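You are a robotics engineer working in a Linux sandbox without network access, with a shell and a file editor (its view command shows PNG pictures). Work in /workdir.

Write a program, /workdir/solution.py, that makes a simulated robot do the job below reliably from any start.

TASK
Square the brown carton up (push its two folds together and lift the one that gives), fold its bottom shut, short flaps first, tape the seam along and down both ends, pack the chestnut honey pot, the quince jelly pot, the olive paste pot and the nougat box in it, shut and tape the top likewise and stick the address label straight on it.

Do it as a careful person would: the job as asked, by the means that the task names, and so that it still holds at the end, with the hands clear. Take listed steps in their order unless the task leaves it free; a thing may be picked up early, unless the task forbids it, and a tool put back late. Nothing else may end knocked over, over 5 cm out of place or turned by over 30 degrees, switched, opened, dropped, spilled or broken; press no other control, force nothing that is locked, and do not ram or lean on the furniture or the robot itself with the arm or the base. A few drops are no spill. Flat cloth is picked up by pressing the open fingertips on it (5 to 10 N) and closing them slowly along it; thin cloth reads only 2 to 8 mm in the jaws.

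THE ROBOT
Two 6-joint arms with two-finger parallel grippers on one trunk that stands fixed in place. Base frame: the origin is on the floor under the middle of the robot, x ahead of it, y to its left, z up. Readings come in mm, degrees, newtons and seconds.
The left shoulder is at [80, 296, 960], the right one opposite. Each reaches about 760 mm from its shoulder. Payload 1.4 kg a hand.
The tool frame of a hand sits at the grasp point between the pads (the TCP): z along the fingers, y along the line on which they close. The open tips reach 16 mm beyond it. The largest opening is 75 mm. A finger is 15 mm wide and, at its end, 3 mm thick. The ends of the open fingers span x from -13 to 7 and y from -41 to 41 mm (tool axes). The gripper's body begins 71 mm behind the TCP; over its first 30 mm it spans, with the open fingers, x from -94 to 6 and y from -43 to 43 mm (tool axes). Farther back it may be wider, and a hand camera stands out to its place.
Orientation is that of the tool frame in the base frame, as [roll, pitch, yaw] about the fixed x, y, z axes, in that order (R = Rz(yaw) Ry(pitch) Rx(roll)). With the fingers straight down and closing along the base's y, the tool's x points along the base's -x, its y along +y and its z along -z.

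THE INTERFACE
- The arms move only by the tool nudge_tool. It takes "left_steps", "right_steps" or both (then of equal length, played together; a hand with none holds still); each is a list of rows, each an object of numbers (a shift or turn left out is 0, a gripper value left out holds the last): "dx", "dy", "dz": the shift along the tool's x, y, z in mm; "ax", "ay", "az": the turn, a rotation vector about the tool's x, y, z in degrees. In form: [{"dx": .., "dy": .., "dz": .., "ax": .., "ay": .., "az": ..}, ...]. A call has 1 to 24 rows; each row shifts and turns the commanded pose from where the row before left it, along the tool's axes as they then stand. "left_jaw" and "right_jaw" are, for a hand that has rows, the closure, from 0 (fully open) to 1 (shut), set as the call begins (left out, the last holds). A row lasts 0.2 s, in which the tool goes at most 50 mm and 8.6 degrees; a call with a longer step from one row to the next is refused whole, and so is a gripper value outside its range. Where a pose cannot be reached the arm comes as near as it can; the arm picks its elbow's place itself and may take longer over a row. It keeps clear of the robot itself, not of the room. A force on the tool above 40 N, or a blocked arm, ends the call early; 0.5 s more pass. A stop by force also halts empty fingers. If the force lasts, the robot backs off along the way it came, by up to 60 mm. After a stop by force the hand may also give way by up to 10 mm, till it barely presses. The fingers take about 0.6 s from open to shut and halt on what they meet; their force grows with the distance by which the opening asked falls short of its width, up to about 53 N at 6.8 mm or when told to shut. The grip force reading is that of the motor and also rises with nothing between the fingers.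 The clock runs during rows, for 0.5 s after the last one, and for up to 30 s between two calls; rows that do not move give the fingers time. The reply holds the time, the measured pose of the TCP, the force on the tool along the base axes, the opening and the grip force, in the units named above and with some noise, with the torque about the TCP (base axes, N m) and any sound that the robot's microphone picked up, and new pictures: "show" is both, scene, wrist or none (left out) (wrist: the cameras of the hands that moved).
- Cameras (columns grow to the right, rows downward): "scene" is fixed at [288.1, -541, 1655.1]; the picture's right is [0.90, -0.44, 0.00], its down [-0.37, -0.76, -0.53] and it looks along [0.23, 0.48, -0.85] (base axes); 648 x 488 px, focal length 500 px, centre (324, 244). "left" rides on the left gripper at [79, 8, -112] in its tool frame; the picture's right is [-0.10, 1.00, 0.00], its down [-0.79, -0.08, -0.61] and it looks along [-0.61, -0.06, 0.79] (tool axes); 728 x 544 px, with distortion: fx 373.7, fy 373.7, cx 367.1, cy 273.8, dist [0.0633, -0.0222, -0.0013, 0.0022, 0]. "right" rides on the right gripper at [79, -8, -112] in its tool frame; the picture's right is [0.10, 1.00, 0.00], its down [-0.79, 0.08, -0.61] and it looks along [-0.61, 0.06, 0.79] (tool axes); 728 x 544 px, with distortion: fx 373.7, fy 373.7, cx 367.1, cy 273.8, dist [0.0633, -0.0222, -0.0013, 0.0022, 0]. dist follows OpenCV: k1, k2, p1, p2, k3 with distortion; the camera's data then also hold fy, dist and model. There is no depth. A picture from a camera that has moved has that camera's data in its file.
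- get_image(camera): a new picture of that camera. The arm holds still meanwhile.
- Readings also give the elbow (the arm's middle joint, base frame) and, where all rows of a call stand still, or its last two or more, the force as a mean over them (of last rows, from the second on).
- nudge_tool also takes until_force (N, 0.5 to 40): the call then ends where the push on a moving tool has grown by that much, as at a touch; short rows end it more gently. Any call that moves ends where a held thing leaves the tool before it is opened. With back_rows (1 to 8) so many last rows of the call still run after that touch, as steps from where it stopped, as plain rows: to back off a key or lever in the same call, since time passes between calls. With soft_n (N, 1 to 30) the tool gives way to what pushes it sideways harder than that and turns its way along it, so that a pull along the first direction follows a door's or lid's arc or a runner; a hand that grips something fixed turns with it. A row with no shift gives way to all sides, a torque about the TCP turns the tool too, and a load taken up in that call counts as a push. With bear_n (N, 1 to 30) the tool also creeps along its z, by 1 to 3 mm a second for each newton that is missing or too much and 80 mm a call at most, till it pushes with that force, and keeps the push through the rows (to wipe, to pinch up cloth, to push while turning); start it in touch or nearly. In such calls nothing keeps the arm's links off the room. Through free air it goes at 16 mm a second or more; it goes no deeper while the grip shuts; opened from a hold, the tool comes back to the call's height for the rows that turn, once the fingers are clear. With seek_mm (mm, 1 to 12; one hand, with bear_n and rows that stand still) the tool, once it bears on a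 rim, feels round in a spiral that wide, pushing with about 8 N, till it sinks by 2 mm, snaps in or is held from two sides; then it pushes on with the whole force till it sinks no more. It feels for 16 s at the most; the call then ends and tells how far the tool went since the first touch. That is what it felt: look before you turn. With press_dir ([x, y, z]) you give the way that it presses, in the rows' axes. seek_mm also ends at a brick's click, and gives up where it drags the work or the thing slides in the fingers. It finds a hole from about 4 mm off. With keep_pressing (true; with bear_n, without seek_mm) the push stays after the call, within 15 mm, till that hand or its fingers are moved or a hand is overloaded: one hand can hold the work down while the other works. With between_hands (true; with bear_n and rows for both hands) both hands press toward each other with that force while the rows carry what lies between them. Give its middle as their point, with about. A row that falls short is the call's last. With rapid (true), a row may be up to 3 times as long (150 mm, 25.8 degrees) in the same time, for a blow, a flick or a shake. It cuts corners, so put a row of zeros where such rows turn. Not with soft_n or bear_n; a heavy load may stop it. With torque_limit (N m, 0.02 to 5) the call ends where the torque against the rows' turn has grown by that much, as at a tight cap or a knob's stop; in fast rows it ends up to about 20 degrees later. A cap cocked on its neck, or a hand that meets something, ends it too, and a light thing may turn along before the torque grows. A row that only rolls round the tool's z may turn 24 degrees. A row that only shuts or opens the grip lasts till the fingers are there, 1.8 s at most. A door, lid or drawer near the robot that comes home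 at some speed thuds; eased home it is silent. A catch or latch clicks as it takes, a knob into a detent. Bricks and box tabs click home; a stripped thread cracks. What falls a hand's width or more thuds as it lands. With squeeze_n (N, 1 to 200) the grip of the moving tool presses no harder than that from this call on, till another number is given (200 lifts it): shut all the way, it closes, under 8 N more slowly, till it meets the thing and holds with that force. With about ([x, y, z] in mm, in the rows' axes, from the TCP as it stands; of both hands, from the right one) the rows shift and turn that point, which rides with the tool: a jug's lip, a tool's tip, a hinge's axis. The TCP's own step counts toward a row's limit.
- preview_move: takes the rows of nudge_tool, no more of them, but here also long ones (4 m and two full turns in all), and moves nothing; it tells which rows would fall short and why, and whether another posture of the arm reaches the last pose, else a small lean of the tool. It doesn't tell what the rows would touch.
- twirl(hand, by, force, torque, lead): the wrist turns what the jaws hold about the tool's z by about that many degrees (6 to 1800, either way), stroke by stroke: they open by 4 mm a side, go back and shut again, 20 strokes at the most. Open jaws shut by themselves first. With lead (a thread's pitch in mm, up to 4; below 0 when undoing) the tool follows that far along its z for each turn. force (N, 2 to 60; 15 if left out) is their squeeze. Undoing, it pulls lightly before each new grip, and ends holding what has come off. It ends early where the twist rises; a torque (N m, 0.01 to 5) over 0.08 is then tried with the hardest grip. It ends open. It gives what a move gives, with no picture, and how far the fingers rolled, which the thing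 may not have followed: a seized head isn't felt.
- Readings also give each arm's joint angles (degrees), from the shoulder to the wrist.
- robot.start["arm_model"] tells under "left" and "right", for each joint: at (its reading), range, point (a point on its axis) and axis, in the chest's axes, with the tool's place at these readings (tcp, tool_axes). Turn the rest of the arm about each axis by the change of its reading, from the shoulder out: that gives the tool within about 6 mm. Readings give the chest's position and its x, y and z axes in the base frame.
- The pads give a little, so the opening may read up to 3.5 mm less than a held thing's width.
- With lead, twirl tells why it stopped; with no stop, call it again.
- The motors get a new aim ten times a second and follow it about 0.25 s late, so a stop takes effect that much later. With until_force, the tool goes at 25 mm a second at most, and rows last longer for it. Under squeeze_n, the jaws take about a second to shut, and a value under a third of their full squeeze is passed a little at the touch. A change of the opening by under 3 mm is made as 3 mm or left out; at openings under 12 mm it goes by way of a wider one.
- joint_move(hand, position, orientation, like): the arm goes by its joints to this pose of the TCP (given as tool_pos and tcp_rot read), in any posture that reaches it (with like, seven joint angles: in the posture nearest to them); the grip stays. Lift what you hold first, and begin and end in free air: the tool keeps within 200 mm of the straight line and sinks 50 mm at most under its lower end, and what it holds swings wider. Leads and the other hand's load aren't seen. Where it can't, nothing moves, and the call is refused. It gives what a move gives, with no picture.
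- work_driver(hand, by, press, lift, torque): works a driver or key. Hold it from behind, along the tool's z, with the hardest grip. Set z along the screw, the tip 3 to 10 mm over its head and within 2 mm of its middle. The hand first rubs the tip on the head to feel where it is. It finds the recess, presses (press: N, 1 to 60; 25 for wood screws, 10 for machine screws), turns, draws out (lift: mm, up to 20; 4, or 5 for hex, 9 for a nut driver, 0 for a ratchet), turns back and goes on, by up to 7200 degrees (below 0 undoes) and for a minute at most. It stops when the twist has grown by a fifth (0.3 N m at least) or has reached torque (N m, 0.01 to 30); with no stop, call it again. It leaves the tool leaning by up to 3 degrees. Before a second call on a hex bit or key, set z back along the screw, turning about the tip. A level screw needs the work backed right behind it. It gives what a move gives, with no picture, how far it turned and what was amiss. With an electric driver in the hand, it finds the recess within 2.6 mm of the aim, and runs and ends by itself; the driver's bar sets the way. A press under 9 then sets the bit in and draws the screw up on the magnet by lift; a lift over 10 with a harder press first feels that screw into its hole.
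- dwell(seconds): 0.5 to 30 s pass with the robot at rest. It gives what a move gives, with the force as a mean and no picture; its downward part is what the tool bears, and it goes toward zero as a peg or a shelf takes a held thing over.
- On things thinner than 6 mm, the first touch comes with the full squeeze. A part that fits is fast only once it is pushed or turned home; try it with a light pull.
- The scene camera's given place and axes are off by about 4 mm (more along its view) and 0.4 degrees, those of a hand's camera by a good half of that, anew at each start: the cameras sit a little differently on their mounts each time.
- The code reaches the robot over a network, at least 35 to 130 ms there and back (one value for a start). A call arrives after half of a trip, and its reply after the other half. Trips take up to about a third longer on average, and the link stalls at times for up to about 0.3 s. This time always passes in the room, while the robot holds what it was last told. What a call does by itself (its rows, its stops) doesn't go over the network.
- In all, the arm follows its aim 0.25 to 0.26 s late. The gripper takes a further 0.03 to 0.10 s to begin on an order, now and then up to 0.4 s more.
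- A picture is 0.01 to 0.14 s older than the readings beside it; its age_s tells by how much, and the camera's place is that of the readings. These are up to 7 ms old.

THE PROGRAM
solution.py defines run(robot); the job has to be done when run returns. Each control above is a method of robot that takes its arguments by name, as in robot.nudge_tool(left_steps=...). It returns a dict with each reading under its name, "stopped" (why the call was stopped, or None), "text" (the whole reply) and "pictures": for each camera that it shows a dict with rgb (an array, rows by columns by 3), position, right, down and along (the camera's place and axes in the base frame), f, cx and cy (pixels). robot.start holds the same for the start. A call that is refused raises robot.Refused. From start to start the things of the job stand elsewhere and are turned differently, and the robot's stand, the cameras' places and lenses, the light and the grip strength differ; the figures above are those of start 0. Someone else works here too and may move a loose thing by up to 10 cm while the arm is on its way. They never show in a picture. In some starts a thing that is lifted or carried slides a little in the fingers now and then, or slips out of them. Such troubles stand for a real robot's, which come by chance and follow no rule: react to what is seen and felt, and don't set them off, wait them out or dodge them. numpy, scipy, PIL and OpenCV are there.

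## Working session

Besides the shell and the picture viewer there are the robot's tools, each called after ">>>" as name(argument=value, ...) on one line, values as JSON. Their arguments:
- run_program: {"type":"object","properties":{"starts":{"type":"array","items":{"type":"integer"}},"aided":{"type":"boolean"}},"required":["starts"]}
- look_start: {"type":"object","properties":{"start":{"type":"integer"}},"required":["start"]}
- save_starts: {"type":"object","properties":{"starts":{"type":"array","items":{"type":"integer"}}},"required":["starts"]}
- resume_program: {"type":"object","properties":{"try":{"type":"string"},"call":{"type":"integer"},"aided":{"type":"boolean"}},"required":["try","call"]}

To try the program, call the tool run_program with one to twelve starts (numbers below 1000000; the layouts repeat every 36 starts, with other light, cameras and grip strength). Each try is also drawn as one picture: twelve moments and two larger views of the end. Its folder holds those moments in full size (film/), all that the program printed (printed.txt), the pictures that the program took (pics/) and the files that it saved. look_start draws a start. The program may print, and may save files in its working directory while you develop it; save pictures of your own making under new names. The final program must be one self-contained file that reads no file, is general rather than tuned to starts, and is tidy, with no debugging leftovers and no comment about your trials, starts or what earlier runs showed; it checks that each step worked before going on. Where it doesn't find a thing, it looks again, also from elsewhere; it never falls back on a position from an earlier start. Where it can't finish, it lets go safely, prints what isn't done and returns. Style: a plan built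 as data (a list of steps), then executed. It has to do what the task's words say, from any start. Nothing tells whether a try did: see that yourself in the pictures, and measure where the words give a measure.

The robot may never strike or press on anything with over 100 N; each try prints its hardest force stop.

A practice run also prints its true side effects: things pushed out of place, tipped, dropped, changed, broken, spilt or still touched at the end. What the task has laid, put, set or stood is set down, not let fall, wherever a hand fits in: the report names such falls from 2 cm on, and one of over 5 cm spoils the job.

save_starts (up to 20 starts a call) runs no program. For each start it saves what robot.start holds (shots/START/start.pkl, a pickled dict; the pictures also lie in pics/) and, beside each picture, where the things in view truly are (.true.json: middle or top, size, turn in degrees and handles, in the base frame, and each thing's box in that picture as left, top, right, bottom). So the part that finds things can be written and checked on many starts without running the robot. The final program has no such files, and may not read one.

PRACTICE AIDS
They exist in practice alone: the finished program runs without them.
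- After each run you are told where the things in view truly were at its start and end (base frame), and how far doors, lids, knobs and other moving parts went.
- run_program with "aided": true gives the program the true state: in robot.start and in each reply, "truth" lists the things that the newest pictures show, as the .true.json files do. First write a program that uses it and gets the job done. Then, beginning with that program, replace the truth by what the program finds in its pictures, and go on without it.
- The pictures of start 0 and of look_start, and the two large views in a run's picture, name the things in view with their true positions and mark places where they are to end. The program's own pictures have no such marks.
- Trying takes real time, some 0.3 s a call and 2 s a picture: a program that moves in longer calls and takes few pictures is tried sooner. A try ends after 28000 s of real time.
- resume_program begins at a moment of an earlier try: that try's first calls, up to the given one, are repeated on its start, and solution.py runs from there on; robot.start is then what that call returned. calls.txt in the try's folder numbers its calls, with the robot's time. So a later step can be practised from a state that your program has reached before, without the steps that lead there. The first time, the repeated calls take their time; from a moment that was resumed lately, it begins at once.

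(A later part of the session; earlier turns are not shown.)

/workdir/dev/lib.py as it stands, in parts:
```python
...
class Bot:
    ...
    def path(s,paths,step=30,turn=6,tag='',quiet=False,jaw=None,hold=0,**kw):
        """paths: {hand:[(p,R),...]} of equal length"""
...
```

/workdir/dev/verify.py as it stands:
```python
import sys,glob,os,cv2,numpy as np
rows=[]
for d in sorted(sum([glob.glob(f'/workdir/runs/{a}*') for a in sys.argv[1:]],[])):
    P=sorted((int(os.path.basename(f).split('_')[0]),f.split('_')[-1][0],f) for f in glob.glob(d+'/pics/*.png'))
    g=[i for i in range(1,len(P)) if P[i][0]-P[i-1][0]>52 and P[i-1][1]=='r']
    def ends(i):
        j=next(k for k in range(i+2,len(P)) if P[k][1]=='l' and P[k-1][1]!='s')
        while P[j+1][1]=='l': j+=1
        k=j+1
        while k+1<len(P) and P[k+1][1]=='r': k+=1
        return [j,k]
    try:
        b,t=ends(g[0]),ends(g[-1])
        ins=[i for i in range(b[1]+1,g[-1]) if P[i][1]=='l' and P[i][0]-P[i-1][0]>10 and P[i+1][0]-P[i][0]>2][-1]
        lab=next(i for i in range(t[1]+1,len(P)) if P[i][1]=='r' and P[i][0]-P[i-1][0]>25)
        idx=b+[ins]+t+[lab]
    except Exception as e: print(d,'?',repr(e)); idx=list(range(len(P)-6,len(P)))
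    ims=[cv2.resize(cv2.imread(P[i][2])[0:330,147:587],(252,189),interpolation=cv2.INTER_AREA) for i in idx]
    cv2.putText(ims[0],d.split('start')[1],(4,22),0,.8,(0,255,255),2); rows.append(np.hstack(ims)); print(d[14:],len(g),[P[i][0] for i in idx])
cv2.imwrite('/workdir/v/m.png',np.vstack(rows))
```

```bash
cd /workdir; python dev/verify.py 126; cp v/m.png v/m126.png; python dev/verify.py 128; cp v/m.png v/m128.png
```

```text
126_start408 2 [500, 503, 654, 883, 886, 929]
126_start409 2 [470, 473, 620, 867, 870, 914]
126_start410 2 [472, 475, 646, 875, 878, 922]
126_start411 2 [472, 475, 648, 901, 904, 949]
/workdir/runs/126_start412 ? IndexError('list index out of range')
126_start412 1 [1079, 1081, 1084, 1086, 1093, 1102]
126_start413 2 [478, 481, 649, 904, 907, 951]
128_start412 2 [474, 477, 622, 856, 859, 904]
128_start414 2 [533, 536, 686, 917, 920, 964]
128_start416 2 [513, 516, 668, 899, 902, 966]
128_start417 2 [471, 474, 625, 857, 860, 923]
128_start418 2 [497, 500, 671, 899, 902, 945]
128_start421 2 [472, 475, 625, 873, 876, 939]
```

View /workdir/v/m128.png

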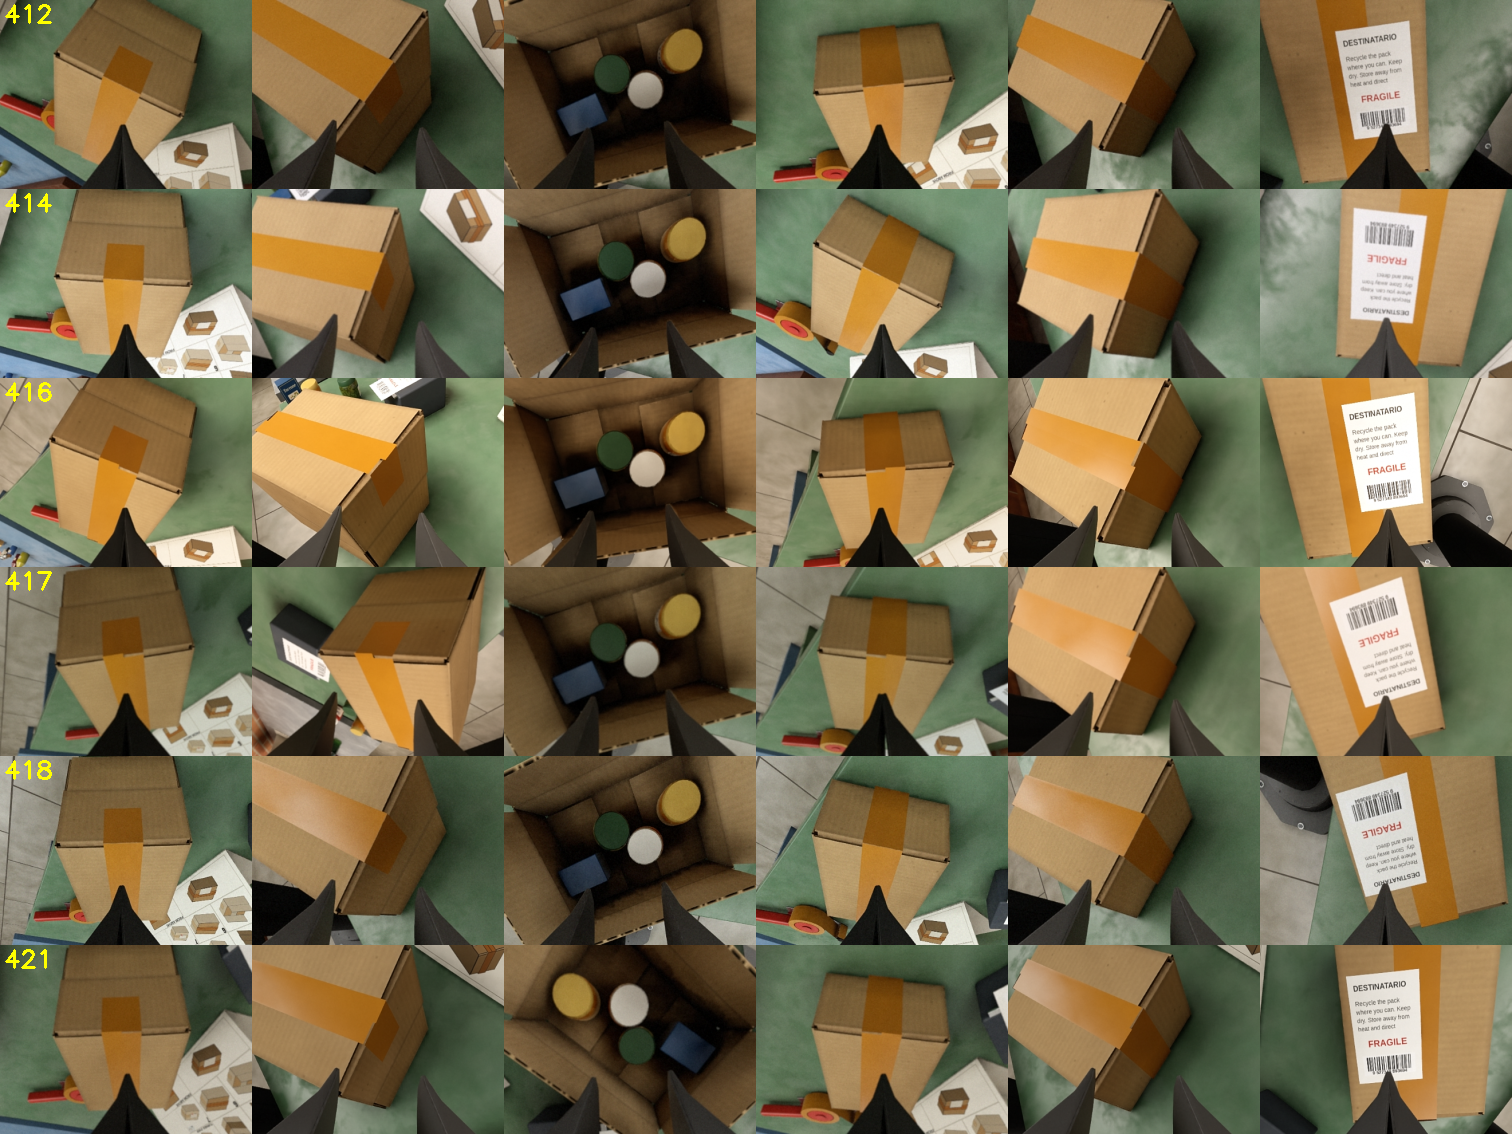

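View /workdir/v/m126.png

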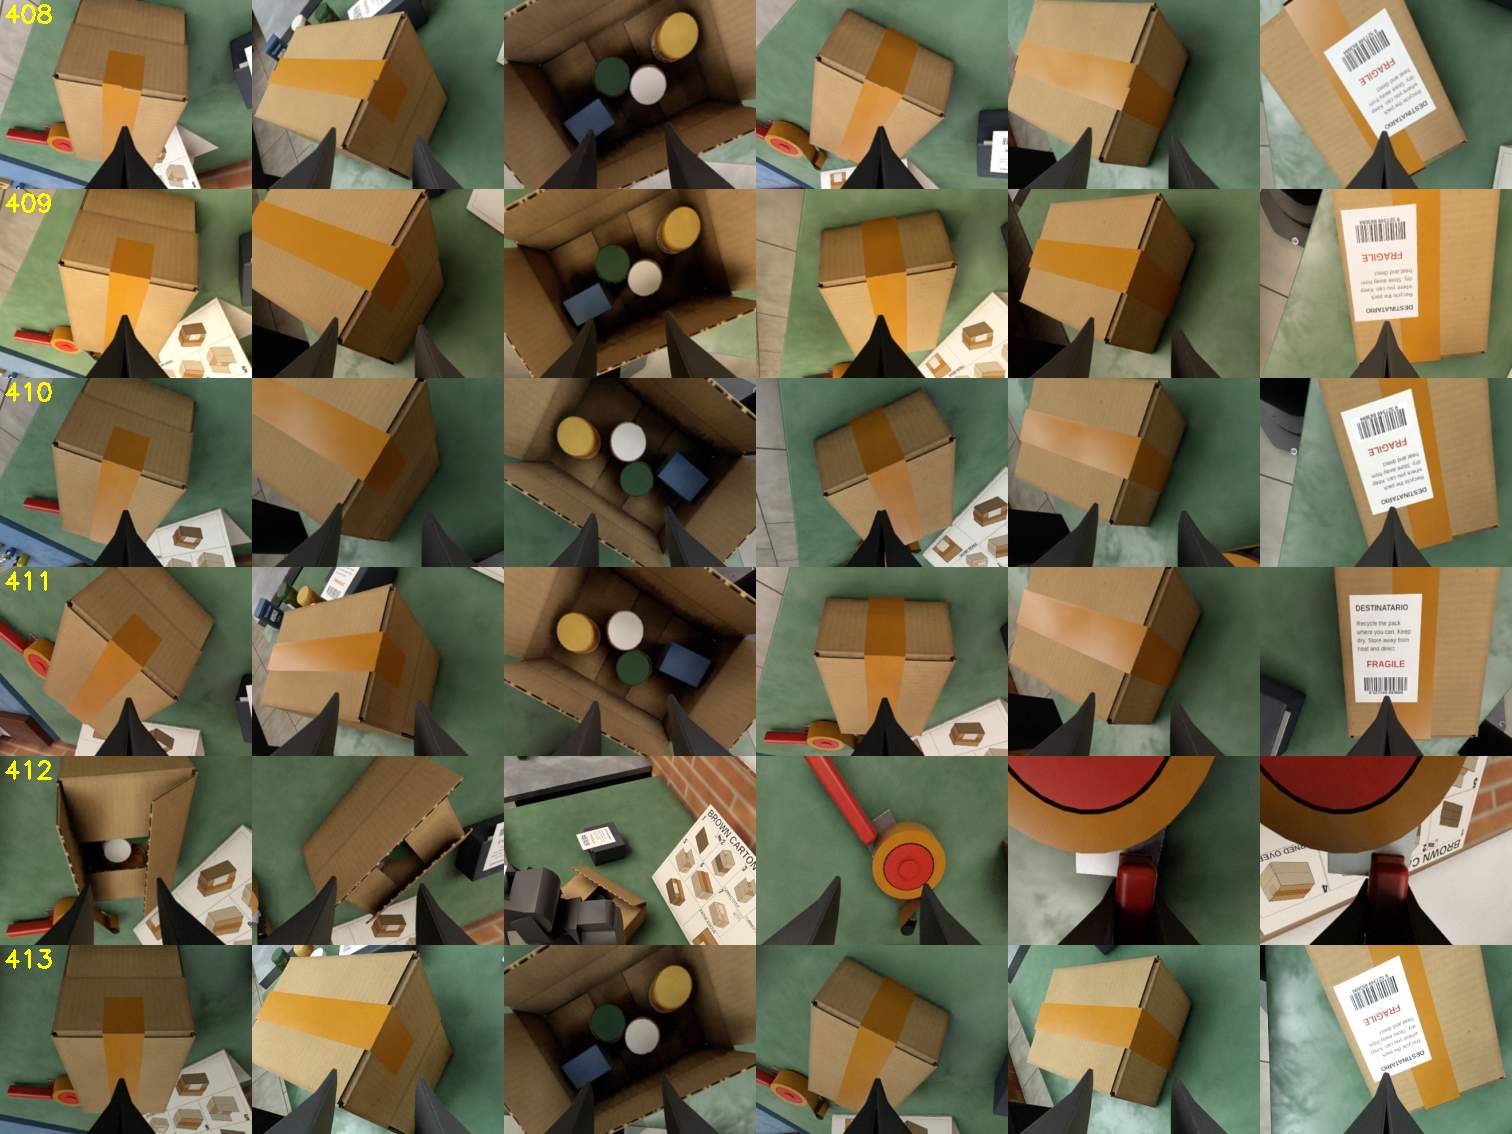

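>>> run_program(starts=[451,455,422,423,424,426])

```text
start 451: the program ran to its end; ended at 2079 s after 1121 calls; force stops 0; side effects: none; picture: runs/129_start451/film.png
truly, at the start (base frame, mm): brown carton middle [398.0, -171.0, 722.0], turned -100.0 degrees; chestnut honey pot middle [221.0, 195.0, 753.0], turned 87.0 degrees; brown carton inside top [354.0, -164.0, 803.0], turned -100.0 degrees; quince jelly pot middle [351.0, 69.0, 753.0], turned 10.0 degrees; olive paste pot middle [232.0, -6.0, 753.0], turned 137.0 degrees; nougat box middle [356.0, 156.0, 755.0], turned -70.0 degrees; address label middle [489.0, 40.0, 795.0], turned -69.0 degrees; brown carton left bottom flap middle [317.0, -127.0, 728.0], turned to 0.0 degrees (shut 90.0, open 0.0); brown carton front bottom flap middle [308.0, -156.0, 722.0], turned to 0.0 degrees (shut 90.0, open 0.0); brown carton back bottom flap middle [281.0, -314.0, 731.0], turned to 0.0 degrees (shut 90.0, open 0.0); brown carton left wall middle [403.0, -142.0, 728.0], turned to 2.0 degrees (shut 90.0, open 0.0); brown carton back wall middle [371.0, -329.0, 731.0], turned to 178.0 degrees (shut 90.0, open 0.0); brown carton left top flap middle [489.0, -156.0, 728.0], turned to 0.0 degrees (shut 90.0, open 0.0); brown carton front top flap middle [488.0, -187.0, 722.0], turned to 0.0 degrees (shut 90.0, open 0.0); label feeder middle [514.0, 49.0, 757.0], turned -69.0 degrees; brown carton back top flap middle [461.0, -344.0, 731.0], turned to 0.0 degrees (shut 90.0, open 0.0)
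truly, at the end (base frame, mm): brown carton middle [313.0, -300.0, 772.0], turned 121.0 degrees; address label middle [440.0, -50.0, 796.0], turned -26.0 degrees; brown carton front top flap middle [348.0, -279.0, 823.0], turned to 90.2 degrees (shut 90.0, open 0.0); brown carton left top flap middle [419.0, -320.0, 819.0], turned to 89.9 degrees (shut 90.0, open 0.0); brown carton right top flap middle [347.0, -197.0, 819.0], turned to 89.9 degrees (shut 90.0, open 0.0); brown carton back top flap middle [419.0, -237.0, 823.0], turned to 90.2 degrees (shut 90.0, open 0.0); brown carton left wall middle [440.0, -355.0, 772.0], turned to 89.9 degrees (shut 90.0, open 0.0); red tape gun middle [378.0, -525.0, 749.0], turned 17.0 degrees; brown carton right wall middle [326.0, -162.0, 772.0], turned to 89.9 degrees (shut 90.0, open 0.0); brown carton back wall middle [454.0, -217.0, 772.0], turned to 90.1 degrees (shut 90.0, open 0.0); small sauce bottle middle [340.0, 729.0, 800.0], turned -90.0 degrees
truly, parts that move: brown carton left bottom flap turns from 90 (shut) to 0 (open) degrees: 0 at the start, -1.3 to 100.3 on the way, 89.7 at the end; brown carton front bottom flap turns from 90 (shut) to 0 (open) degrees: 0 at the start, -3.2 to 90.3 on the way, 90 at the end; brown carton back bottom flap turns from 90 (shut) to 0 (open) degrees: 0 at the start, -95 to 90.3 on the way, 90 at the end; brown carton left wall turns from 90 (shut) to 0 (open) degrees: 2 at the start, 2 to 135 on the way, 89.9 at the end; brown carton back wall turns from 90 (shut) to 0 (open) degrees: 178 at the start, 45 to 178 on the way, 90.1 at the end; brown carton left top flap turns from 90 (shut) to 0 (open) degrees: 0 at the start, -28 to 99.5 on the way, 89.9 at the end; brown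 carton front top flap turns from 90 (shut) to 0 (open) degrees: 0 at the start, -0.5 to 90.3 on the way, 90.2 at the end; brown carton back top flap turns from 90 (shut) to 0 (open) degrees: 0 at the start, -7.5 to 90.3 on the way, 90.2 at the end
Stopped: the left hand has no room at [ 386. -125.  797.]. Not done: stick the label on; see that the label is on; lay the gun back; take the hands clear

start 455: the program ran to its end; ended at 1652 s after 879 calls; force stops 0; side effects: none; picture: runs/129_start455/film.png
truly, at the start (base frame, mm): brown carton middle [446.0, -173.0, 722.0], turned -62.0 degrees; chestnut honey pot middle [329.0, 132.0, 753.0], turned 65.0 degrees; brown carton inside top [407.0, -194.0, 803.0], turned -62.0 degrees; quince jelly pot middle [316.0, 38.0, 753.0], turned 158.0 degrees; olive paste pot middle [471.0, 12.0, 753.0], turned -149.0 degrees; nougat box middle [505.0, 132.0, 755.0], turned 180.0 degrees; address label middle [616.0, -12.0, 795.0], turned -120.0 degrees; brown carton left bottom flap middle [355.0, -187.0, 728.0], turned to 0.0 degrees (shut 90.0, open 0.0); brown carton front bottom flap middle [365.0, -216.0, 722.0], turned to 0.0 degrees (shut 90.0, open 0.0); brown carton left wall middle [432.0, -147.0, 728.0], turned to 2.0 degrees (shut 90.0, open 0.0); brown carton left top flap middle [509.0, -106.0, 728.0], turned to 0.0 degrees (shut 90.0, open 0.0); brown carton front top flap middle [527.0, -131.0, 722.0], turned to 0.0 degrees (shut 90.0, open 0.0); brown carton back bottom flap middle [440.0, -357.0, 731.0], turned to 0.0 degrees (shut 90.0, open 0.0); brown carton back wall middle [521.0, -315.0, 731.0], turned to 178.0 degrees (shut 90.0, open 0.0); brown carton right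 bottom flap middle [457.0, -382.0, 725.0], turned to -0.0 degrees (shut 90.0, open 0.0); brown carton back top flap middle [601.0, -272.0, 731.0], turned to 0.0 degrees (shut 90.0, open 0.0)
truly, at the end (base frame, mm): brown carton middle [347.0, -163.0, 772.0], turned 122.0 degrees; address label middle [437.0, -107.0, 825.0], turned -150.0 degrees; brown carton front top flap middle [381.0, -142.0, 823.0], turned to 90.1 degrees (shut 90.0, open 0.0); brown carton left top flap middle [454.0, -181.0, 819.0], turned to 90.0 degrees (shut 90.0, open 0.0); brown carton left wall middle [475.0, -215.0, 772.0], turned to 89.9 degrees (shut 90.0, open 0.0); brown carton back top flap middle [451.0, -98.0, 823.0], turned to 90.3 degrees (shut 90.0, open 0.0); brown carton front bottom flap middle [381.0, -142.0, 722.0], turned to 90.0 degrees (shut 90.0, open 0.0); brown carton right top flap middle [379.0, -59.0, 819.0], turned to 90.0 degrees (shut 90.0, open 0.0); red tape gun middle [490.0, -597.0, 749.0], turned 13.0 degrees
truly, parts that move: brown carton left bottom flap turns from 90 (shut) to 0 (open) degrees: 0 at the start, -0.2 to 99.2 on the way, 89.7 at the end; brown carton front bottom flap turns from 90 (shut) to 0 (open) degrees: 0 at the start, -1.2 to 90.3 on the way, 90 at the end; brown carton left wall turns from 90 (shut) to 0 (open) degrees: 2 at the start, 2 to 131.3 on the way, 89.9 at the end; brown carton left top flap turns from 90 (shut) to 0 (open) degrees: 0 at the start, -27.9 to 98 on the way, 90 at the end; brown carton front top flap turns from 90 (shut) to 0 (open) degrees: 0 at the start, -0.5 to 90.3 on the way, 90.1 at the end; brown carton back bottom flap turns from 90 (shut) to 0 (open) degrees: 0 at the start, -47.1 to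 90.3 on the way, 90 at the end; brown carton back wall turns from 90 (shut) to 0 (open) degrees: 178 at the start, 48.7 to 178 on the way, 90.1 at the end; brown carton right bottom flap turns from 90 (shut) to 0 (open) degrees: -0 at the start, -8.2 to 100.3 on the way, 89.7 at the end
The carton is packed, taped and labelled.

start 422: the program ran to its end; ended at 1846 s after 1000 calls; force stops 0; side effects: none; picture: runs/129_start422/film.png
truly, at the start (base frame, mm): brown carton middle [487.0, -54.0, 722.0], turned -75.0 degrees; chestnut honey pot middle [416.0, 160.0, 753.0], turned 26.0 degrees; brown carton inside top [444.0, -66.0, 803.0], turned -75.0 degrees; quince jelly pot middle [367.0, 299.0, 753.0], turned 137.0 degrees; olive paste pot middle [546.0, 293.0, 753.0], turned -21.0 degrees; nougat box middle [523.0, 172.0, 755.0], turned 145.0 degrees; address label middle [641.0, 181.0, 795.0], turned -104.0 degrees; brown carton left bottom flap middle [394.0, -49.0, 728.0], turned to 0.0 degrees (shut 90.0, open 0.0); brown carton front bottom flap middle [399.0, -79.0, 722.0], turned to 0.0 degrees (shut 90.0, open 0.0); brown carton left wall middle [479.0, -25.0, 728.0], turned to 2.0 degrees (shut 90.0, open 0.0); brown carton back bottom flap middle [441.0, -233.0, 731.0], turned to 0.0 degrees (shut 90.0, open 0.0); brown carton left top flap middle [563.0, -2.0, 728.0], turned to 0.0 degrees (shut 90.0, open 0.0); brown carton back wall middle [529.0, -208.0, 731.0], turned to 178.0 degrees (shut 90.0, open 0.0); brown carton front top flap middle [575.0, -30.0, 722.0], turned to 0.0 degrees (shut 90.0, open 0.0); label feeder middle [666.0, 175.0, 757.0], turned -104.0 degrees; brown carton back top flap middle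 [617.0, -184.0, 731.0], turned to 0.0 degrees (shut 90.0, open 0.0)
truly, at the end (base frame, mm): brown carton middle [357.0, -157.0, 772.0], turned 123.0 degrees; address label middle [448.0, -95.0, 825.0], turned -147.0 degrees; brown carton front top flap middle [392.0, -135.0, 823.0], turned to 90.2 degrees (shut 90.0, open 0.0); brown carton left top flap middle [465.0, -172.0, 819.0], turned to 90.0 degrees (shut 90.0, open 0.0); brown carton left wall middle [487.0, -207.0, 772.0], turned to 89.8 degrees (shut 90.0, open 0.0); brown carton front bottom flap middle [392.0, -135.0, 722.0], turned to 90.0 degrees (shut 90.0, open 0.0); brown carton right top flap middle [387.0, -53.0, 819.0], turned to 90.0 degrees (shut 90.0, open 0.0); brown carton back top flap middle [461.0, -90.0, 823.0], turned to 90.3 degrees (shut 90.0, open 0.0); red tape gun middle [544.0, -480.0, 749.0], turned 14.0 degrees
truly, parts that move: brown carton left bottom flap turns from 90 (shut) to 0 (open) degrees: 0 at the start, -0.1 to 100.6 on the way, 89.7 at the end; brown carton front bottom flap turns from 90 (shut) to 0 (open) degrees: 0 at the start, -4.6 to 90.3 on the way, 90 at the end; brown carton left wall turns from 90 (shut) to 0 (open) degrees: 2 at the start, 2 to 132.3 on the way, 89.8 at the end; brown carton back bottom flap turns from 90 (shut) to 0 (open) degrees: 0 at the start, -56.9 to 90.3 on the way, 90 at the end; brown carton left top flap turns from 90 (shut) to 0 (open) degrees: 0 at the start, -28.1 to 97.7 on the way, 90 at the end; brown carton back wall turns from 90 (shut) to 0 (open) degrees: 178 at the start, 47.7 to 178 on the way, 90.2 at the end; brown carton front top flap turns from 90 (shut) to 0 (open) degrees: 0 at the start, -2.2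 to 90.3 on the way, 90.2 at the end; brown carton back top flap turns from 90 (shut) to 0 (open) degrees: 0 at the start, -1.2 to 90.3 on the way, 90.3 at the end
The carton is packed, taped and labelled.

start 423: the program ran to its end; ended at 1716 s after 910 calls; force stops 0; side effects: none; picture: runs/129_start423/film.png
truly, at the start (base frame, mm): brown carton middle [444.0, -172.0, 722.0], turned -83.0 degrees; chestnut honey pot middle [328.0, 14.0, 753.0], turned -130.0 degrees; brown carton inside top [400.0, -177.0, 803.0], turned -83.0 degrees; quince jelly pot middle [330.0, 103.0, 753.0], turned 80.0 degrees; olive paste pot middle [483.0, 23.0, 753.0], turned -167.0 degrees; nougat box middle [471.0, 157.0, 755.0], turned 25.0 degrees; address label middle [593.0, 58.0, 795.0], turned -80.0 degrees; brown carton left bottom flap middle [354.0, -153.0, 728.0], turned to 0.0 degrees (shut 90.0, open 0.0); brown carton front bottom flap middle [354.0, -183.0, 722.0], turned to 0.0 degrees (shut 90.0, open 0.0); brown carton left wall middle [440.0, -142.0, 728.0], turned to 2.0 degrees (shut 90.0, open 0.0); brown carton back bottom flap middle [373.0, -342.0, 731.0], turned to 0.0 degrees (shut 90.0, open 0.0); brown carton left top flap middle [527.0, -131.0, 728.0], turned to 0.0 degrees (shut 90.0, open 0.0); brown carton front top flap middle [535.0, -161.0, 722.0], turned to 0.0 degrees (shut 90.0, open 0.0); brown carton back wall middle [464.0, -331.0, 731.0], turned to 178.0 degrees (shut 90.0, open 0.0); brown carton right bottom flap middle [381.0, -371.0, 725.0], turned to -0.0 degrees (shut 90.0, open 0.0); brown carton right wall middle [468.0, -361.0, 725.0], turned to 2.0 degrees (shut 90.0, open 0.0)
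truly, at the end (base frame, mm): brown carton middle [346.0, -212.0, 772.0], turned 117.0 degrees; address label middle [387.0, -187.0, 825.0], turned -152.0 degrees; brown carton front top flap middle [382.0, -194.0, 823.0], turned to 90.2 degrees (shut 90.0, open 0.0); brown carton left top flap middle [450.0, -237.0, 819.0], turned to 89.9 degrees (shut 90.0, open 0.0); brown carton left wall middle [470.0, -273.0, 772.0], turned to 88.9 degrees (shut 90.0, open 0.0); brown carton back top flap middle [454.0, -153.0, 823.0], turned to 90.1 degrees (shut 90.0, open 0.0); brown carton front bottom flap middle [382.0, -194.0, 722.0], turned to 90.0 degrees (shut 90.0, open 0.0); red tape gun middle [486.0, -523.0, 749.0], turned 9.0 degrees; brown carton back wall middle [490.0, -135.0, 772.0], turned to 91.1 degrees (shut 90.0, open 0.0); small sauce bottle middle [440.0, 729.0, 800.0], turned -90.0 degrees
truly, parts that move: brown carton left bottom flap turns from 90 (shut) to 0 (open) degrees: 0 at the start, -0.4 to 98.6 on the way, 89.7 at the end; brown carton front bottom flap turns from 90 (shut) to 0 (open) degrees: 0 at the start, -2.1 to 90.3 on the way, 90 at the end; brown carton left wall turns from 90 (shut) to 0 (open) degrees: 2 at the start, 2 to 131.7 on the way, 88.9 at the end; brown carton back bottom flap turns from 90 (shut) to 0 (open) degrees: 0 at the start, -53.7 to 90.3 on the way, 90 at the end; brown carton left top flap turns from 90 (shut) to 0 (open) degrees: 0 at the start, -27.8 to 99.2 on the way, 89.9 at the end; brown carton front top flap turns from 90 (shut) to 0 (open) degrees: 0 at the start, -0.6 to 90.3 on the way, 90.2 at the end; brown carton back wall turns from 90 (shut) to 0 (open) degrees: 178 at the start, 48.3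 to 178 on the way, 91.1 at the end; brown carton right bottom flap turns from 90 (shut) to 0 (open) degrees: -0 at the start, -8.7 to 98.8 on the way, 89.7 at the end
The carton is packed, taped and labelled.

start 424: the program ran to its end; ended at 1541 s after 845 calls; force stops 0; side effects: none; picture: runs/129_start424/film.png
truly, at the start (base frame, mm): brown carton middle [467.0, -48.0, 722.0], turned -87.0 degrees; chestnut honey pot middle [273.0, 233.0, 753.0], turned -172.0 degrees; brown carton inside top [422.0, -50.0, 803.0], turned -87.0 degrees; quince jelly pot middle [283.0, 378.0, 753.0], turned 54.0 degrees; olive paste pot middle [415.0, 137.0, 753.0], turned -72.0 degrees; nougat box middle [408.0, 242.0, 755.0], turned -88.0 degrees; address label middle [533.0, 195.0, 795.0], turned -105.0 degrees; brown carton left bottom flap middle [378.0, -22.0, 728.0], turned to 0.0 degrees (shut 90.0, open 0.0); brown carton front bottom flap middle [375.0, -53.0, 722.0], turned to 0.0 degrees (shut 90.0, open 0.0); brown carton left wall middle [465.0, -18.0, 728.0], turned to 2.0 degrees (shut 90.0, open 0.0); brown carton back bottom flap middle [383.0, -212.0, 731.0], turned to 0.0 degrees (shut 90.0, open 0.0); brown carton right bottom flap middle [389.0, -242.0, 725.0], turned to -0.0 degrees (shut 90.0, open 0.0); brown carton back wall middle [474.0, -208.0, 731.0], turned to 178.0 degrees (shut 90.0, open 0.0); label feeder middle [559.0, 189.0, 757.0], turned -105.0 degrees; brown carton left top flap middle [552.0, -14.0, 728.0], turned to 0.0 degrees (shut 90.0, open 0.0); brown carton right wall middle [476.0, -238.0, 725.0], turned to 2.0 degrees (shut 90.0, open 0.0)
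truly, at the end (base frame, mm): brown carton middle [367.0, -171.0, 772.0], turned 126.0 degrees; address label middle [402.0, -141.0, 825.0], turned -143.0 degrees; brown carton front top flap middle [400.0, -147.0, 823.0], turned to 90.2 degrees (shut 90.0, open 0.0); red tape gun middle [444.0, -456.0, 749.0], turned 3.0 degrees; brown carton left top flap middle [474.0, -180.0, 819.0], turned to 89.9 degrees (shut 90.0, open 0.0); brown carton left wall middle [499.0, -212.0, 772.0], turned to 88.9 degrees (shut 90.0, open 0.0); brown carton front bottom flap middle [400.0, -147.0, 722.0], turned to 90.0 degrees (shut 90.0, open 0.0); brown carton back top flap middle [465.0, -97.0, 823.0], turned to 90.1 degrees (shut 90.0, open 0.0); label feeder middle [559.0, 189.0, 757.0], turned -105.0 degrees
truly, parts that move: brown carton left bottom flap turns from 90 (shut) to 0 (open) degrees: 0 at the start, -0.2 to 97.3 on the way, 89.7 at the end; brown carton front bottom flap turns from 90 (shut) to 0 (open) degrees: 0 at the start, -2.6 to 90.3 on the way, 90 at the end; brown carton left wall turns from 90 (shut) to 0 (open) degrees: 2 at the start, 2 to 132.8 on the way, 88.9 at the end; brown carton back bottom flap turns from 90 (shut) to 0 (open) degrees: 0 at the start, -60.2 to 90.3 on the way, 90 at the end; brown carton right bottom flap turns from 90 (shut) to 0 (open) degrees: -0 at the start, -10.5 to 96.6 on the way, 89.7 at the end; brown carton back wall turns from 90 (shut) to 0 (open) degrees: 178 at the start, 47.2 to 178 on the way, 91.1 at the end; brown carton left top flap turns from 90 (shut) to 0 (open) degrees: 0 at the start, -28.2 to 96.7 on the way, 89.9 at the end; brown carton right wall turns from 90 (shut) to 0 (open) degrees: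 2 at the start, 2 to 132.8 on the way, 88.9 at the end
The carton is packed, taped and labelled.

start 426: the program ran to its end; ended at 1861 s after 1001 calls; force stops 0; side effects: none; picture: runs/129_start426/film.png
truly, at the start (base frame, mm): brown carton middle [485.0, -48.0, 722.0], turned -76.0 degrees; chestnut honey pot middle [413.0, 235.0, 753.0], turned -85.0 degrees; brown carton inside top [442.0, -59.0, 803.0], turned -76.0 degrees; quince jelly pot middle [517.0, 216.0, 753.0], turned -144.0 degrees; olive paste pot middle [507.0, 300.0, 753.0], turned 178.0 degrees; nougat box middle [524.0, 130.0, 755.0], turned -158.0 degrees; address label middle [719.0, 159.0, 795.0], turned -113.0 degrees; brown carton left bottom flap middle [393.0, -40.0, 728.0], turned to 0.0 degrees (shut 90.0, open 0.0); brown carton front bottom flap middle [396.0, -70.0, 722.0], turned to 0.0 degrees (shut 90.0, open 0.0); brown carton left wall middle [478.0, -19.0, 728.0], turned to 2.0 degrees (shut 90.0, open 0.0); brown carton back bottom flap middle [435.0, -226.0, 731.0], turned to 0.0 degrees (shut 90.0, open 0.0); brown carton back wall middle [523.0, -204.0, 731.0], turned to 178.0 degrees (shut 90.0, open 0.0); brown carton left top flap middle [563.0, 2.0, 728.0], turned to 0.0 degrees (shut 90.0, open 0.0); brown carton front top flap middle [574.0, -27.0, 722.0], turned to 0.0 degrees (shut 90.0, open 0.0); brown carton back top flap middle [612.0, -182.0, 731.0], turned to 0.0 degrees (shut 90.0, open 0.0); small sauce bottle middle [540.0, 879.0, 800.0], turned -90.0 degrees
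truly, at the end (base frame, mm): brown carton middle [406.0, -152.0, 772.0], turned 127.0 degrees; address label middle [489.0, -84.0, 825.0], turned -145.0 degrees; brown carton front top flap middle [439.0, -128.0, 823.0], turned to 90.1 degrees (shut 90.0, open 0.0); brown carton left top flap middle [515.0, -160.0, 819.0], turned to 90.0 degrees (shut 90.0, open 0.0); brown carton left wall middle [539.0, -193.0, 772.0], turned to 89.9 degrees (shut 90.0, open 0.0); brown carton right top flap middle [429.0, -46.0, 819.0], turned to 90.0 degrees (shut 90.0, open 0.0); brown carton back top flap middle [505.0, -78.0, 823.0], turned to 90.3 degrees (shut 90.0, open 0.0)
truly, parts that move: brown carton left bottom flap turns from 90 (shut) to 0 (open) degrees: 0 at the start, -0.1 to 98.7 on the way, 89.7 at the end; brown carton front bottom flap turns from 90 (shut) to 0 (open) degrees: 0 at the start, -1.3 to 90.3 on the way, 90 at the end; brown carton left wall turns from 90 (shut) to 0 (open) degrees: 2 at the start, 2 to 131 on the way, 89.9 at the end; brown carton back bottom flap turns from 90 (shut) to 0 (open) degrees: 0 at the start, -44.6 to 90.3 on the way, 90 at the end; brown carton back wall turns from 90 (shut) to 0 (open) degrees: 178 at the start, 49 to 178 on the way, 90.1 at the end; brown carton left top flap turns from 90 (shut) to 0 (open) degrees: 0 at the start, -28.7 to 98.3 on the way, 90 at the end; brown carton front top flap turns from 90 (shut) to 0 (open) degrees: 0 at the start, -0.8 to 90.3 on the way, 90.1 at the end; brown carton back top flap turns from 90 (shut) to 0 (open) degrees: 0 at the start, -7.6 to 90.3 on the way, 90.3 at the end
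The carton is packed, taped and labelled.
```

```bash
cd /workdir; cmp solution.py dev/solution_127.py && echo same; python dev/verify.py 129; cp v/m.png v/m129.png; cat src/j_label.py; ls runs/129_start451/pics | grep png | sort -n | tr '\n' ' ' | sed 's/.png//g'
```

```text
same
129_start422 2 [598, 601, 747, 977, 980, 1024]
129_start423 2 [491, 494, 639, 871, 874, 937]
129_start424 2 [434, 437, 590, 822, 825, 869]
129_start426 3 [457, 462, 750, 979, 982, 1025]
/workdir/runs/129_start451 ? StopIteration()
129_start451 2 [1147, 1149, 1154, 1156, 1158, 1160]
129_start455 2 [477, 480, 628, 860, 863, 906]

    # ---- the label

    def keep_label(self, frame):
        self.label = frame
        self.rig.things.update(feeder=[box.moved(frame) for box in FEEDER], label=[LABEL.moved(frame)])

    def label_way(self, carton, need=4.0, count=6000):
        """How the left hand draws the label off and lays it on the carton: its way, its grip and the label's place."""
        rig, random = self.rig, self.rig.random
        dip, swing, flip = random.uniform(0, 18, count), random.uniform(-50, 50, count), random.choice([-1, 1], count)
        grips = by_tip(15 * X, spin(1, dip) @ spin(2, swing) @ axes(np.tile(X, (count, 1)), y=np.outer(flip, Z)))
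        goals = seam_of(carton) @ pose(171 * X + np.outer(random.choice([-33, 33], count), Y), spin(2, 180))
        laying = [pose((x, 0, height), spin(1, 36)) @ pose(-15 * X)
                  for x, height in ((50, 105), (50, 75), (36, 60), (27, 45), (22, 30), (20, 17))]
        drawing = [pose((x, 0, height)) for x, height in ((-40, 0), (0, 0), (-25, 8), (-45, 70))]
        ways = np.stack([self.label @ move @ grips for move in drawing] + [goals @ move @ grips for move in laying], 1)
        k = rig.choose(LEFT, ways, dip + 0.3 * np.abs(swing), ['feeder', 'label', 'carton'], 14,
                       carton.boxes() + rig.things['feeder'], need=need)
        print('label', rig.chosen, dip[k].round(), swing[k].round())
        return ways[k], grips[k], goals[k]

    def clear_feeder(self):
        """Looks at the label, and slides the carton away from it if the hand has no room between them."""
        rig = self.rig
        rig.park(RIGHT)
        self.views = [view for sight in (vec(.5, 0, -1), vec(1, -.3, -.6))
                      if (view := rig.look(LEFT, place(self.label, 40 * X), self.label[:3, :3] @ sight, 250))]
        self.keep_label(self.search('label', spot_label))
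        middles = [self.stand_near(self.bench + (-10, -by), (620, 440)) for by in (60, 110)]
        states = [self.carton] + [self.carton.placed(middle, self.sides()[0], SEAM) for middle in middles]

        def tried(state):
            self.label_way(state, 4 if state is states[-1] else 11)
            return state
        self.bring_to(first_possible(tried, states).frame[:2, 3])
        rig.park(RIGHT)

    def stick_label(self):
        """The left hand draws the label off its feeder and lays it on a top flap; the right one presses it on."""
        rig, count = self.rig, 4000
        self.clear_feeder()
        way, grip, goal = self.label_way(self.carton)
        self.grasp(LEFT, way[0], way[1], 24, 30)
        rig.move({LEFT: way[2:4]}, step=5)
        rig[LEFT].carry('label', block((40, 115), (-38, 38), (-40, 0), inverse(grip)).balls(20))
        rig.travel(LEFT, way[4], step=25, twist=6)
        rig[LEFT].carry()
        self.label, rig.things['label'] = goal, []
        rig.guide(LEFT, TIP)
        for frame in way[4:]:
            rig.glide({LEFT: frame})
        rotation, lean = self.leaning(count)
        dabs = np.stack([touching(place(goal, (x, 0, 0)), Z, rotation) for x in (62, 96, 19)], 1)
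        later = rig.joints(LEFT, np.array([way[-1], shifted(way[-1], -50 * goal[:3, 0]), rig[LEFT].forward(HOME)]))
        dabs = dabs[rig.choose(RIGHT, dabs, lean, ['carton'], 0, self.carton.boxes(), other=later)]
        rig.travel(RIGHT, shifted(dabs[0], 40 * Z), jaws={RIGHT: 0}, margin=15)
        self.press(RIGHT, [shifted(dabs[0], 20 * Z), dabs[0]], 9)
        rig.grip(LEFT, 10, hold=5)
        rig.glide({LEFT: shifted(way[-1], -50 * goal[:3, 0])}, step=4)
        rig.park(LEFT)
        for dab in dabs[1:]:
            self.lift_off(RIGHT, 20)
            self.press(RIGHT, [shifted(dab, 20 * Z), dab], 9)
        self.lift_off(RIGHT)

    def check_label(self):
        rig = self.rig
        views = [view for sight in (-Z, vec(.5, 0, -1)) if (view := rig.look(RIGHT, place(self.label, 57 * X), sight, 260))]
        HOOK(self, 'taped', views, self.label)
        guess = [*self.label[:2, 3], yaw_of(self.label[:3, 0]), self.label[2, 3]]
        fit = Fit(label_shape, guess, (10, 10, 6, 2), views, 36, gap=7)
        print('label seen', round(fit.quality, 2), fit.values - guess)
        if fit.quality < 0.6 or abs(fit.values[2] - guess[2]) > 10:
            raise Trouble('the label is not seen to lie straight on the carton')

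    def clear_hands(self):
        for hand in HANDS:
            self.rig.park(hand)
000_left 000_right 000_scene 001_left 002_right 008_scene 010_left 013_left 015_left 018_left 020_left 023_left 025_left 027_left 031_right 034_right 036_right 039_right 043_right 046_right 048_right 051_right 055_left 057_left 060_left 064_right 066_right 067_scene 069_right 072_left 073_scene 092_left 093_scene 110_scene 113_left 129_scene 131_left 132_scene 134_left 141_scene 144_left 145_scene 147_left 162_scene 164_left 165_scene 167_left 182_scene 184_left 185_scene 187_left 202_scene 204_left 205_scene 207_left 222_scene 224_left 248_scene 250_right 251_scene 253_left 268_scene 270_left 302_scene 304_right 320_scene 322_right 337_scene 339_right 341_right 343_right 345_right 362_scene 364_left 366_right 399_scene 401_right 412_scene 414_left 429_scene 431_right 443_scene 445_left 461_scene 463_left 478_scene 480_left 497_scene 499_left 501_scene 503_right 521_scene 523_right 524_scene 526_right 533_right 542_right 614_scene 616_right 618_left 621_right 640_scene 642_right 663_scene 665_right 689_scene 691_right 694_left 695_scene 711_left 712_scene 729_left 730_scene 747_left 748_scene 765_left 766_scene 782_left 783_scene 800_left 826_scene 828_right 841_scene 843_right 855_scene 857_left 870_scene 872_right 884_scene 886_left 903_scene 905_left 929_scene 931_left 933_scene 935_right 936_scene 938_right 940_right 948_right 957_right 1028_scene 1030_right 1032_left 1035_right 1039_left 1041_left 1060_scene 1062_right 1079_scene 1081_left 1083_right 1088_left 1090_left 1094_scene 1096_left 1098_right 1104_left 1107_left 1111_scene 1113_left 1115_right 1121_left 1124_left 1128_scene 1130_left 1132_right 1138_left 1141_left 1145_scene 1147_left 1149_right 1154_left 1156_left 1158_left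 1160_left 
```

View /workdir/v/m129.png

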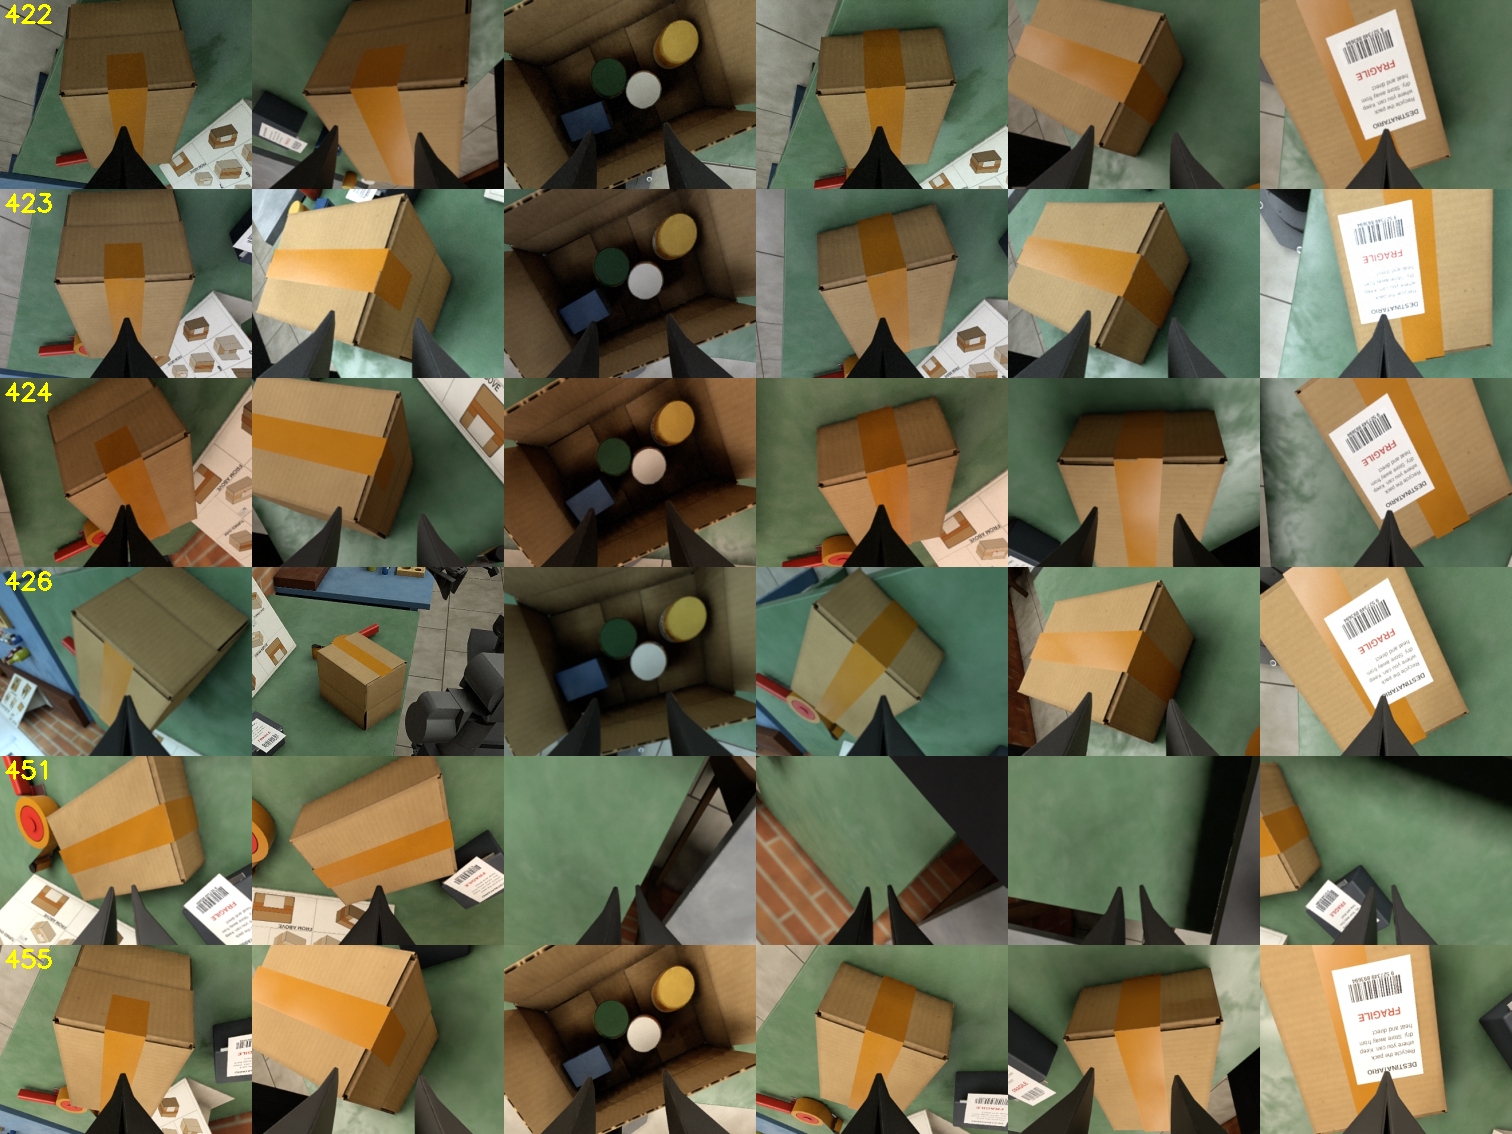

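View /workdir/runs/129_start451/film.png

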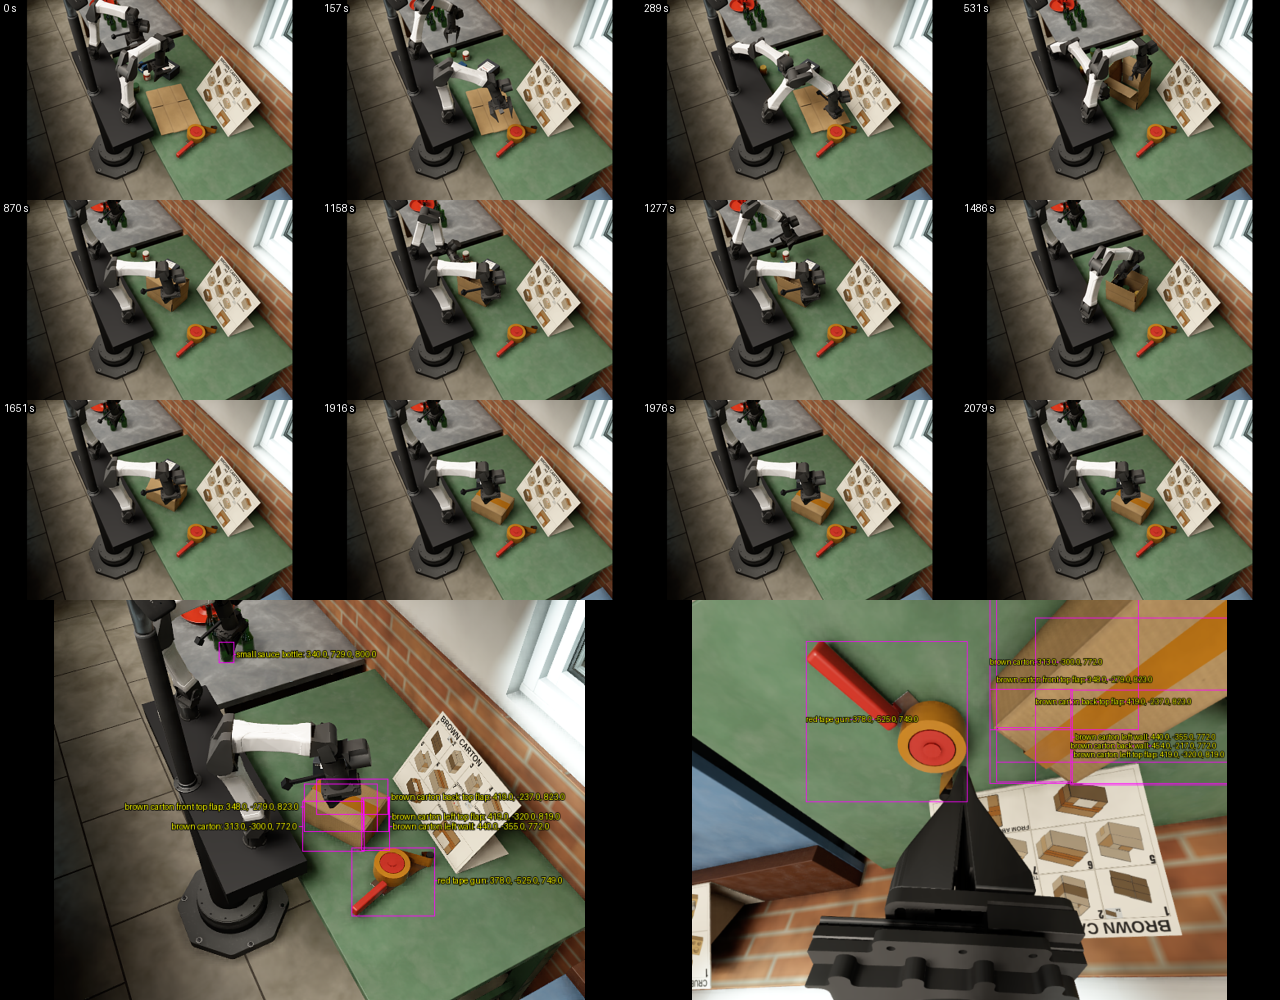

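```bash
cd /workdir; python - <<'E'
import cv2,glob,os,numpy as np
def P(d): return sorted((int(os.path.basename(f).split('_')[0]),f) for f in glob.glob(f'runs/{d}/pics/*.png'))
a=P('129_start426'); g=[i for i in range(1,len(a)) if a[i][0]-a[i-1][0]>52]
fs=[f for _,f in a[g[1]:g[1]+5]]
b=dict(P('129_start451')); fs+=[b[n] for n in (8,268,302,320,337,362,399,614,800,1039)]
ims=[]
for f in fs:
    im=cv2.resize(cv2.imread(f),(340,255),interpolation=cv2.INTER_AREA); cv2.putText(im,f.split('start')[1][:3]+' '+os.path.basename(f)[:-4],(4,20),0,.6,(0,255,255),2); ims.append(im)
cv2.imwrite('v/m.png',np.vstack([np.hstack(ims[i:i+5]) for i in (0,5,10)]))
E
grep -nE "open\(|pickle|imwrite|imread|HOOK|truth|# dev|print\(" solution.py
```

```text
1477:HOOKING = {LEFT: 30.0, RIGHT: 70.0}
1765:        ways, cost = self.low_ways(carton, carton.ahead, (25, 38, 45), (-20, 20), points, HOOKING[LEFT])
1766:        return ways[self.rig.choose(LEFT, ways[:, [0, 1, -2]], cost, ['carton', *skip], HOOKING[LEFT], [], other=other, apart=14)]
1782:        ways, cost = self.low_ways(carton, carton.left, (25, 45, 55), (-50, 35), points, HOOKING[RIGHT])
1783:        return ways[self.rig.choose(RIGHT, ways[:, [0, 1, 7, 11, -1]], cost, ['carton', *skip], HOOKING[RIGHT], [],
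1789:        rig.travel(hand, way[0], jaws={hand: HOOKING[hand]}, margin=15)
1790:        rig.guide(hand, TIP - np.sign(way[0, 2, 1]) * (HOOKING[hand] / 2 + TIP_HALF[1]) * Y)
1892:        rig.travel(LEFT, way[0], jaws={LEFT: HOOKING[LEFT]}, margin=15)
2853:            print(f'Stopped: {trouble}. Not done:', '; '.join(name for name, *_ in PLAN[index:]))
2855:    print('The carton is packed, taped and labelled.')
```

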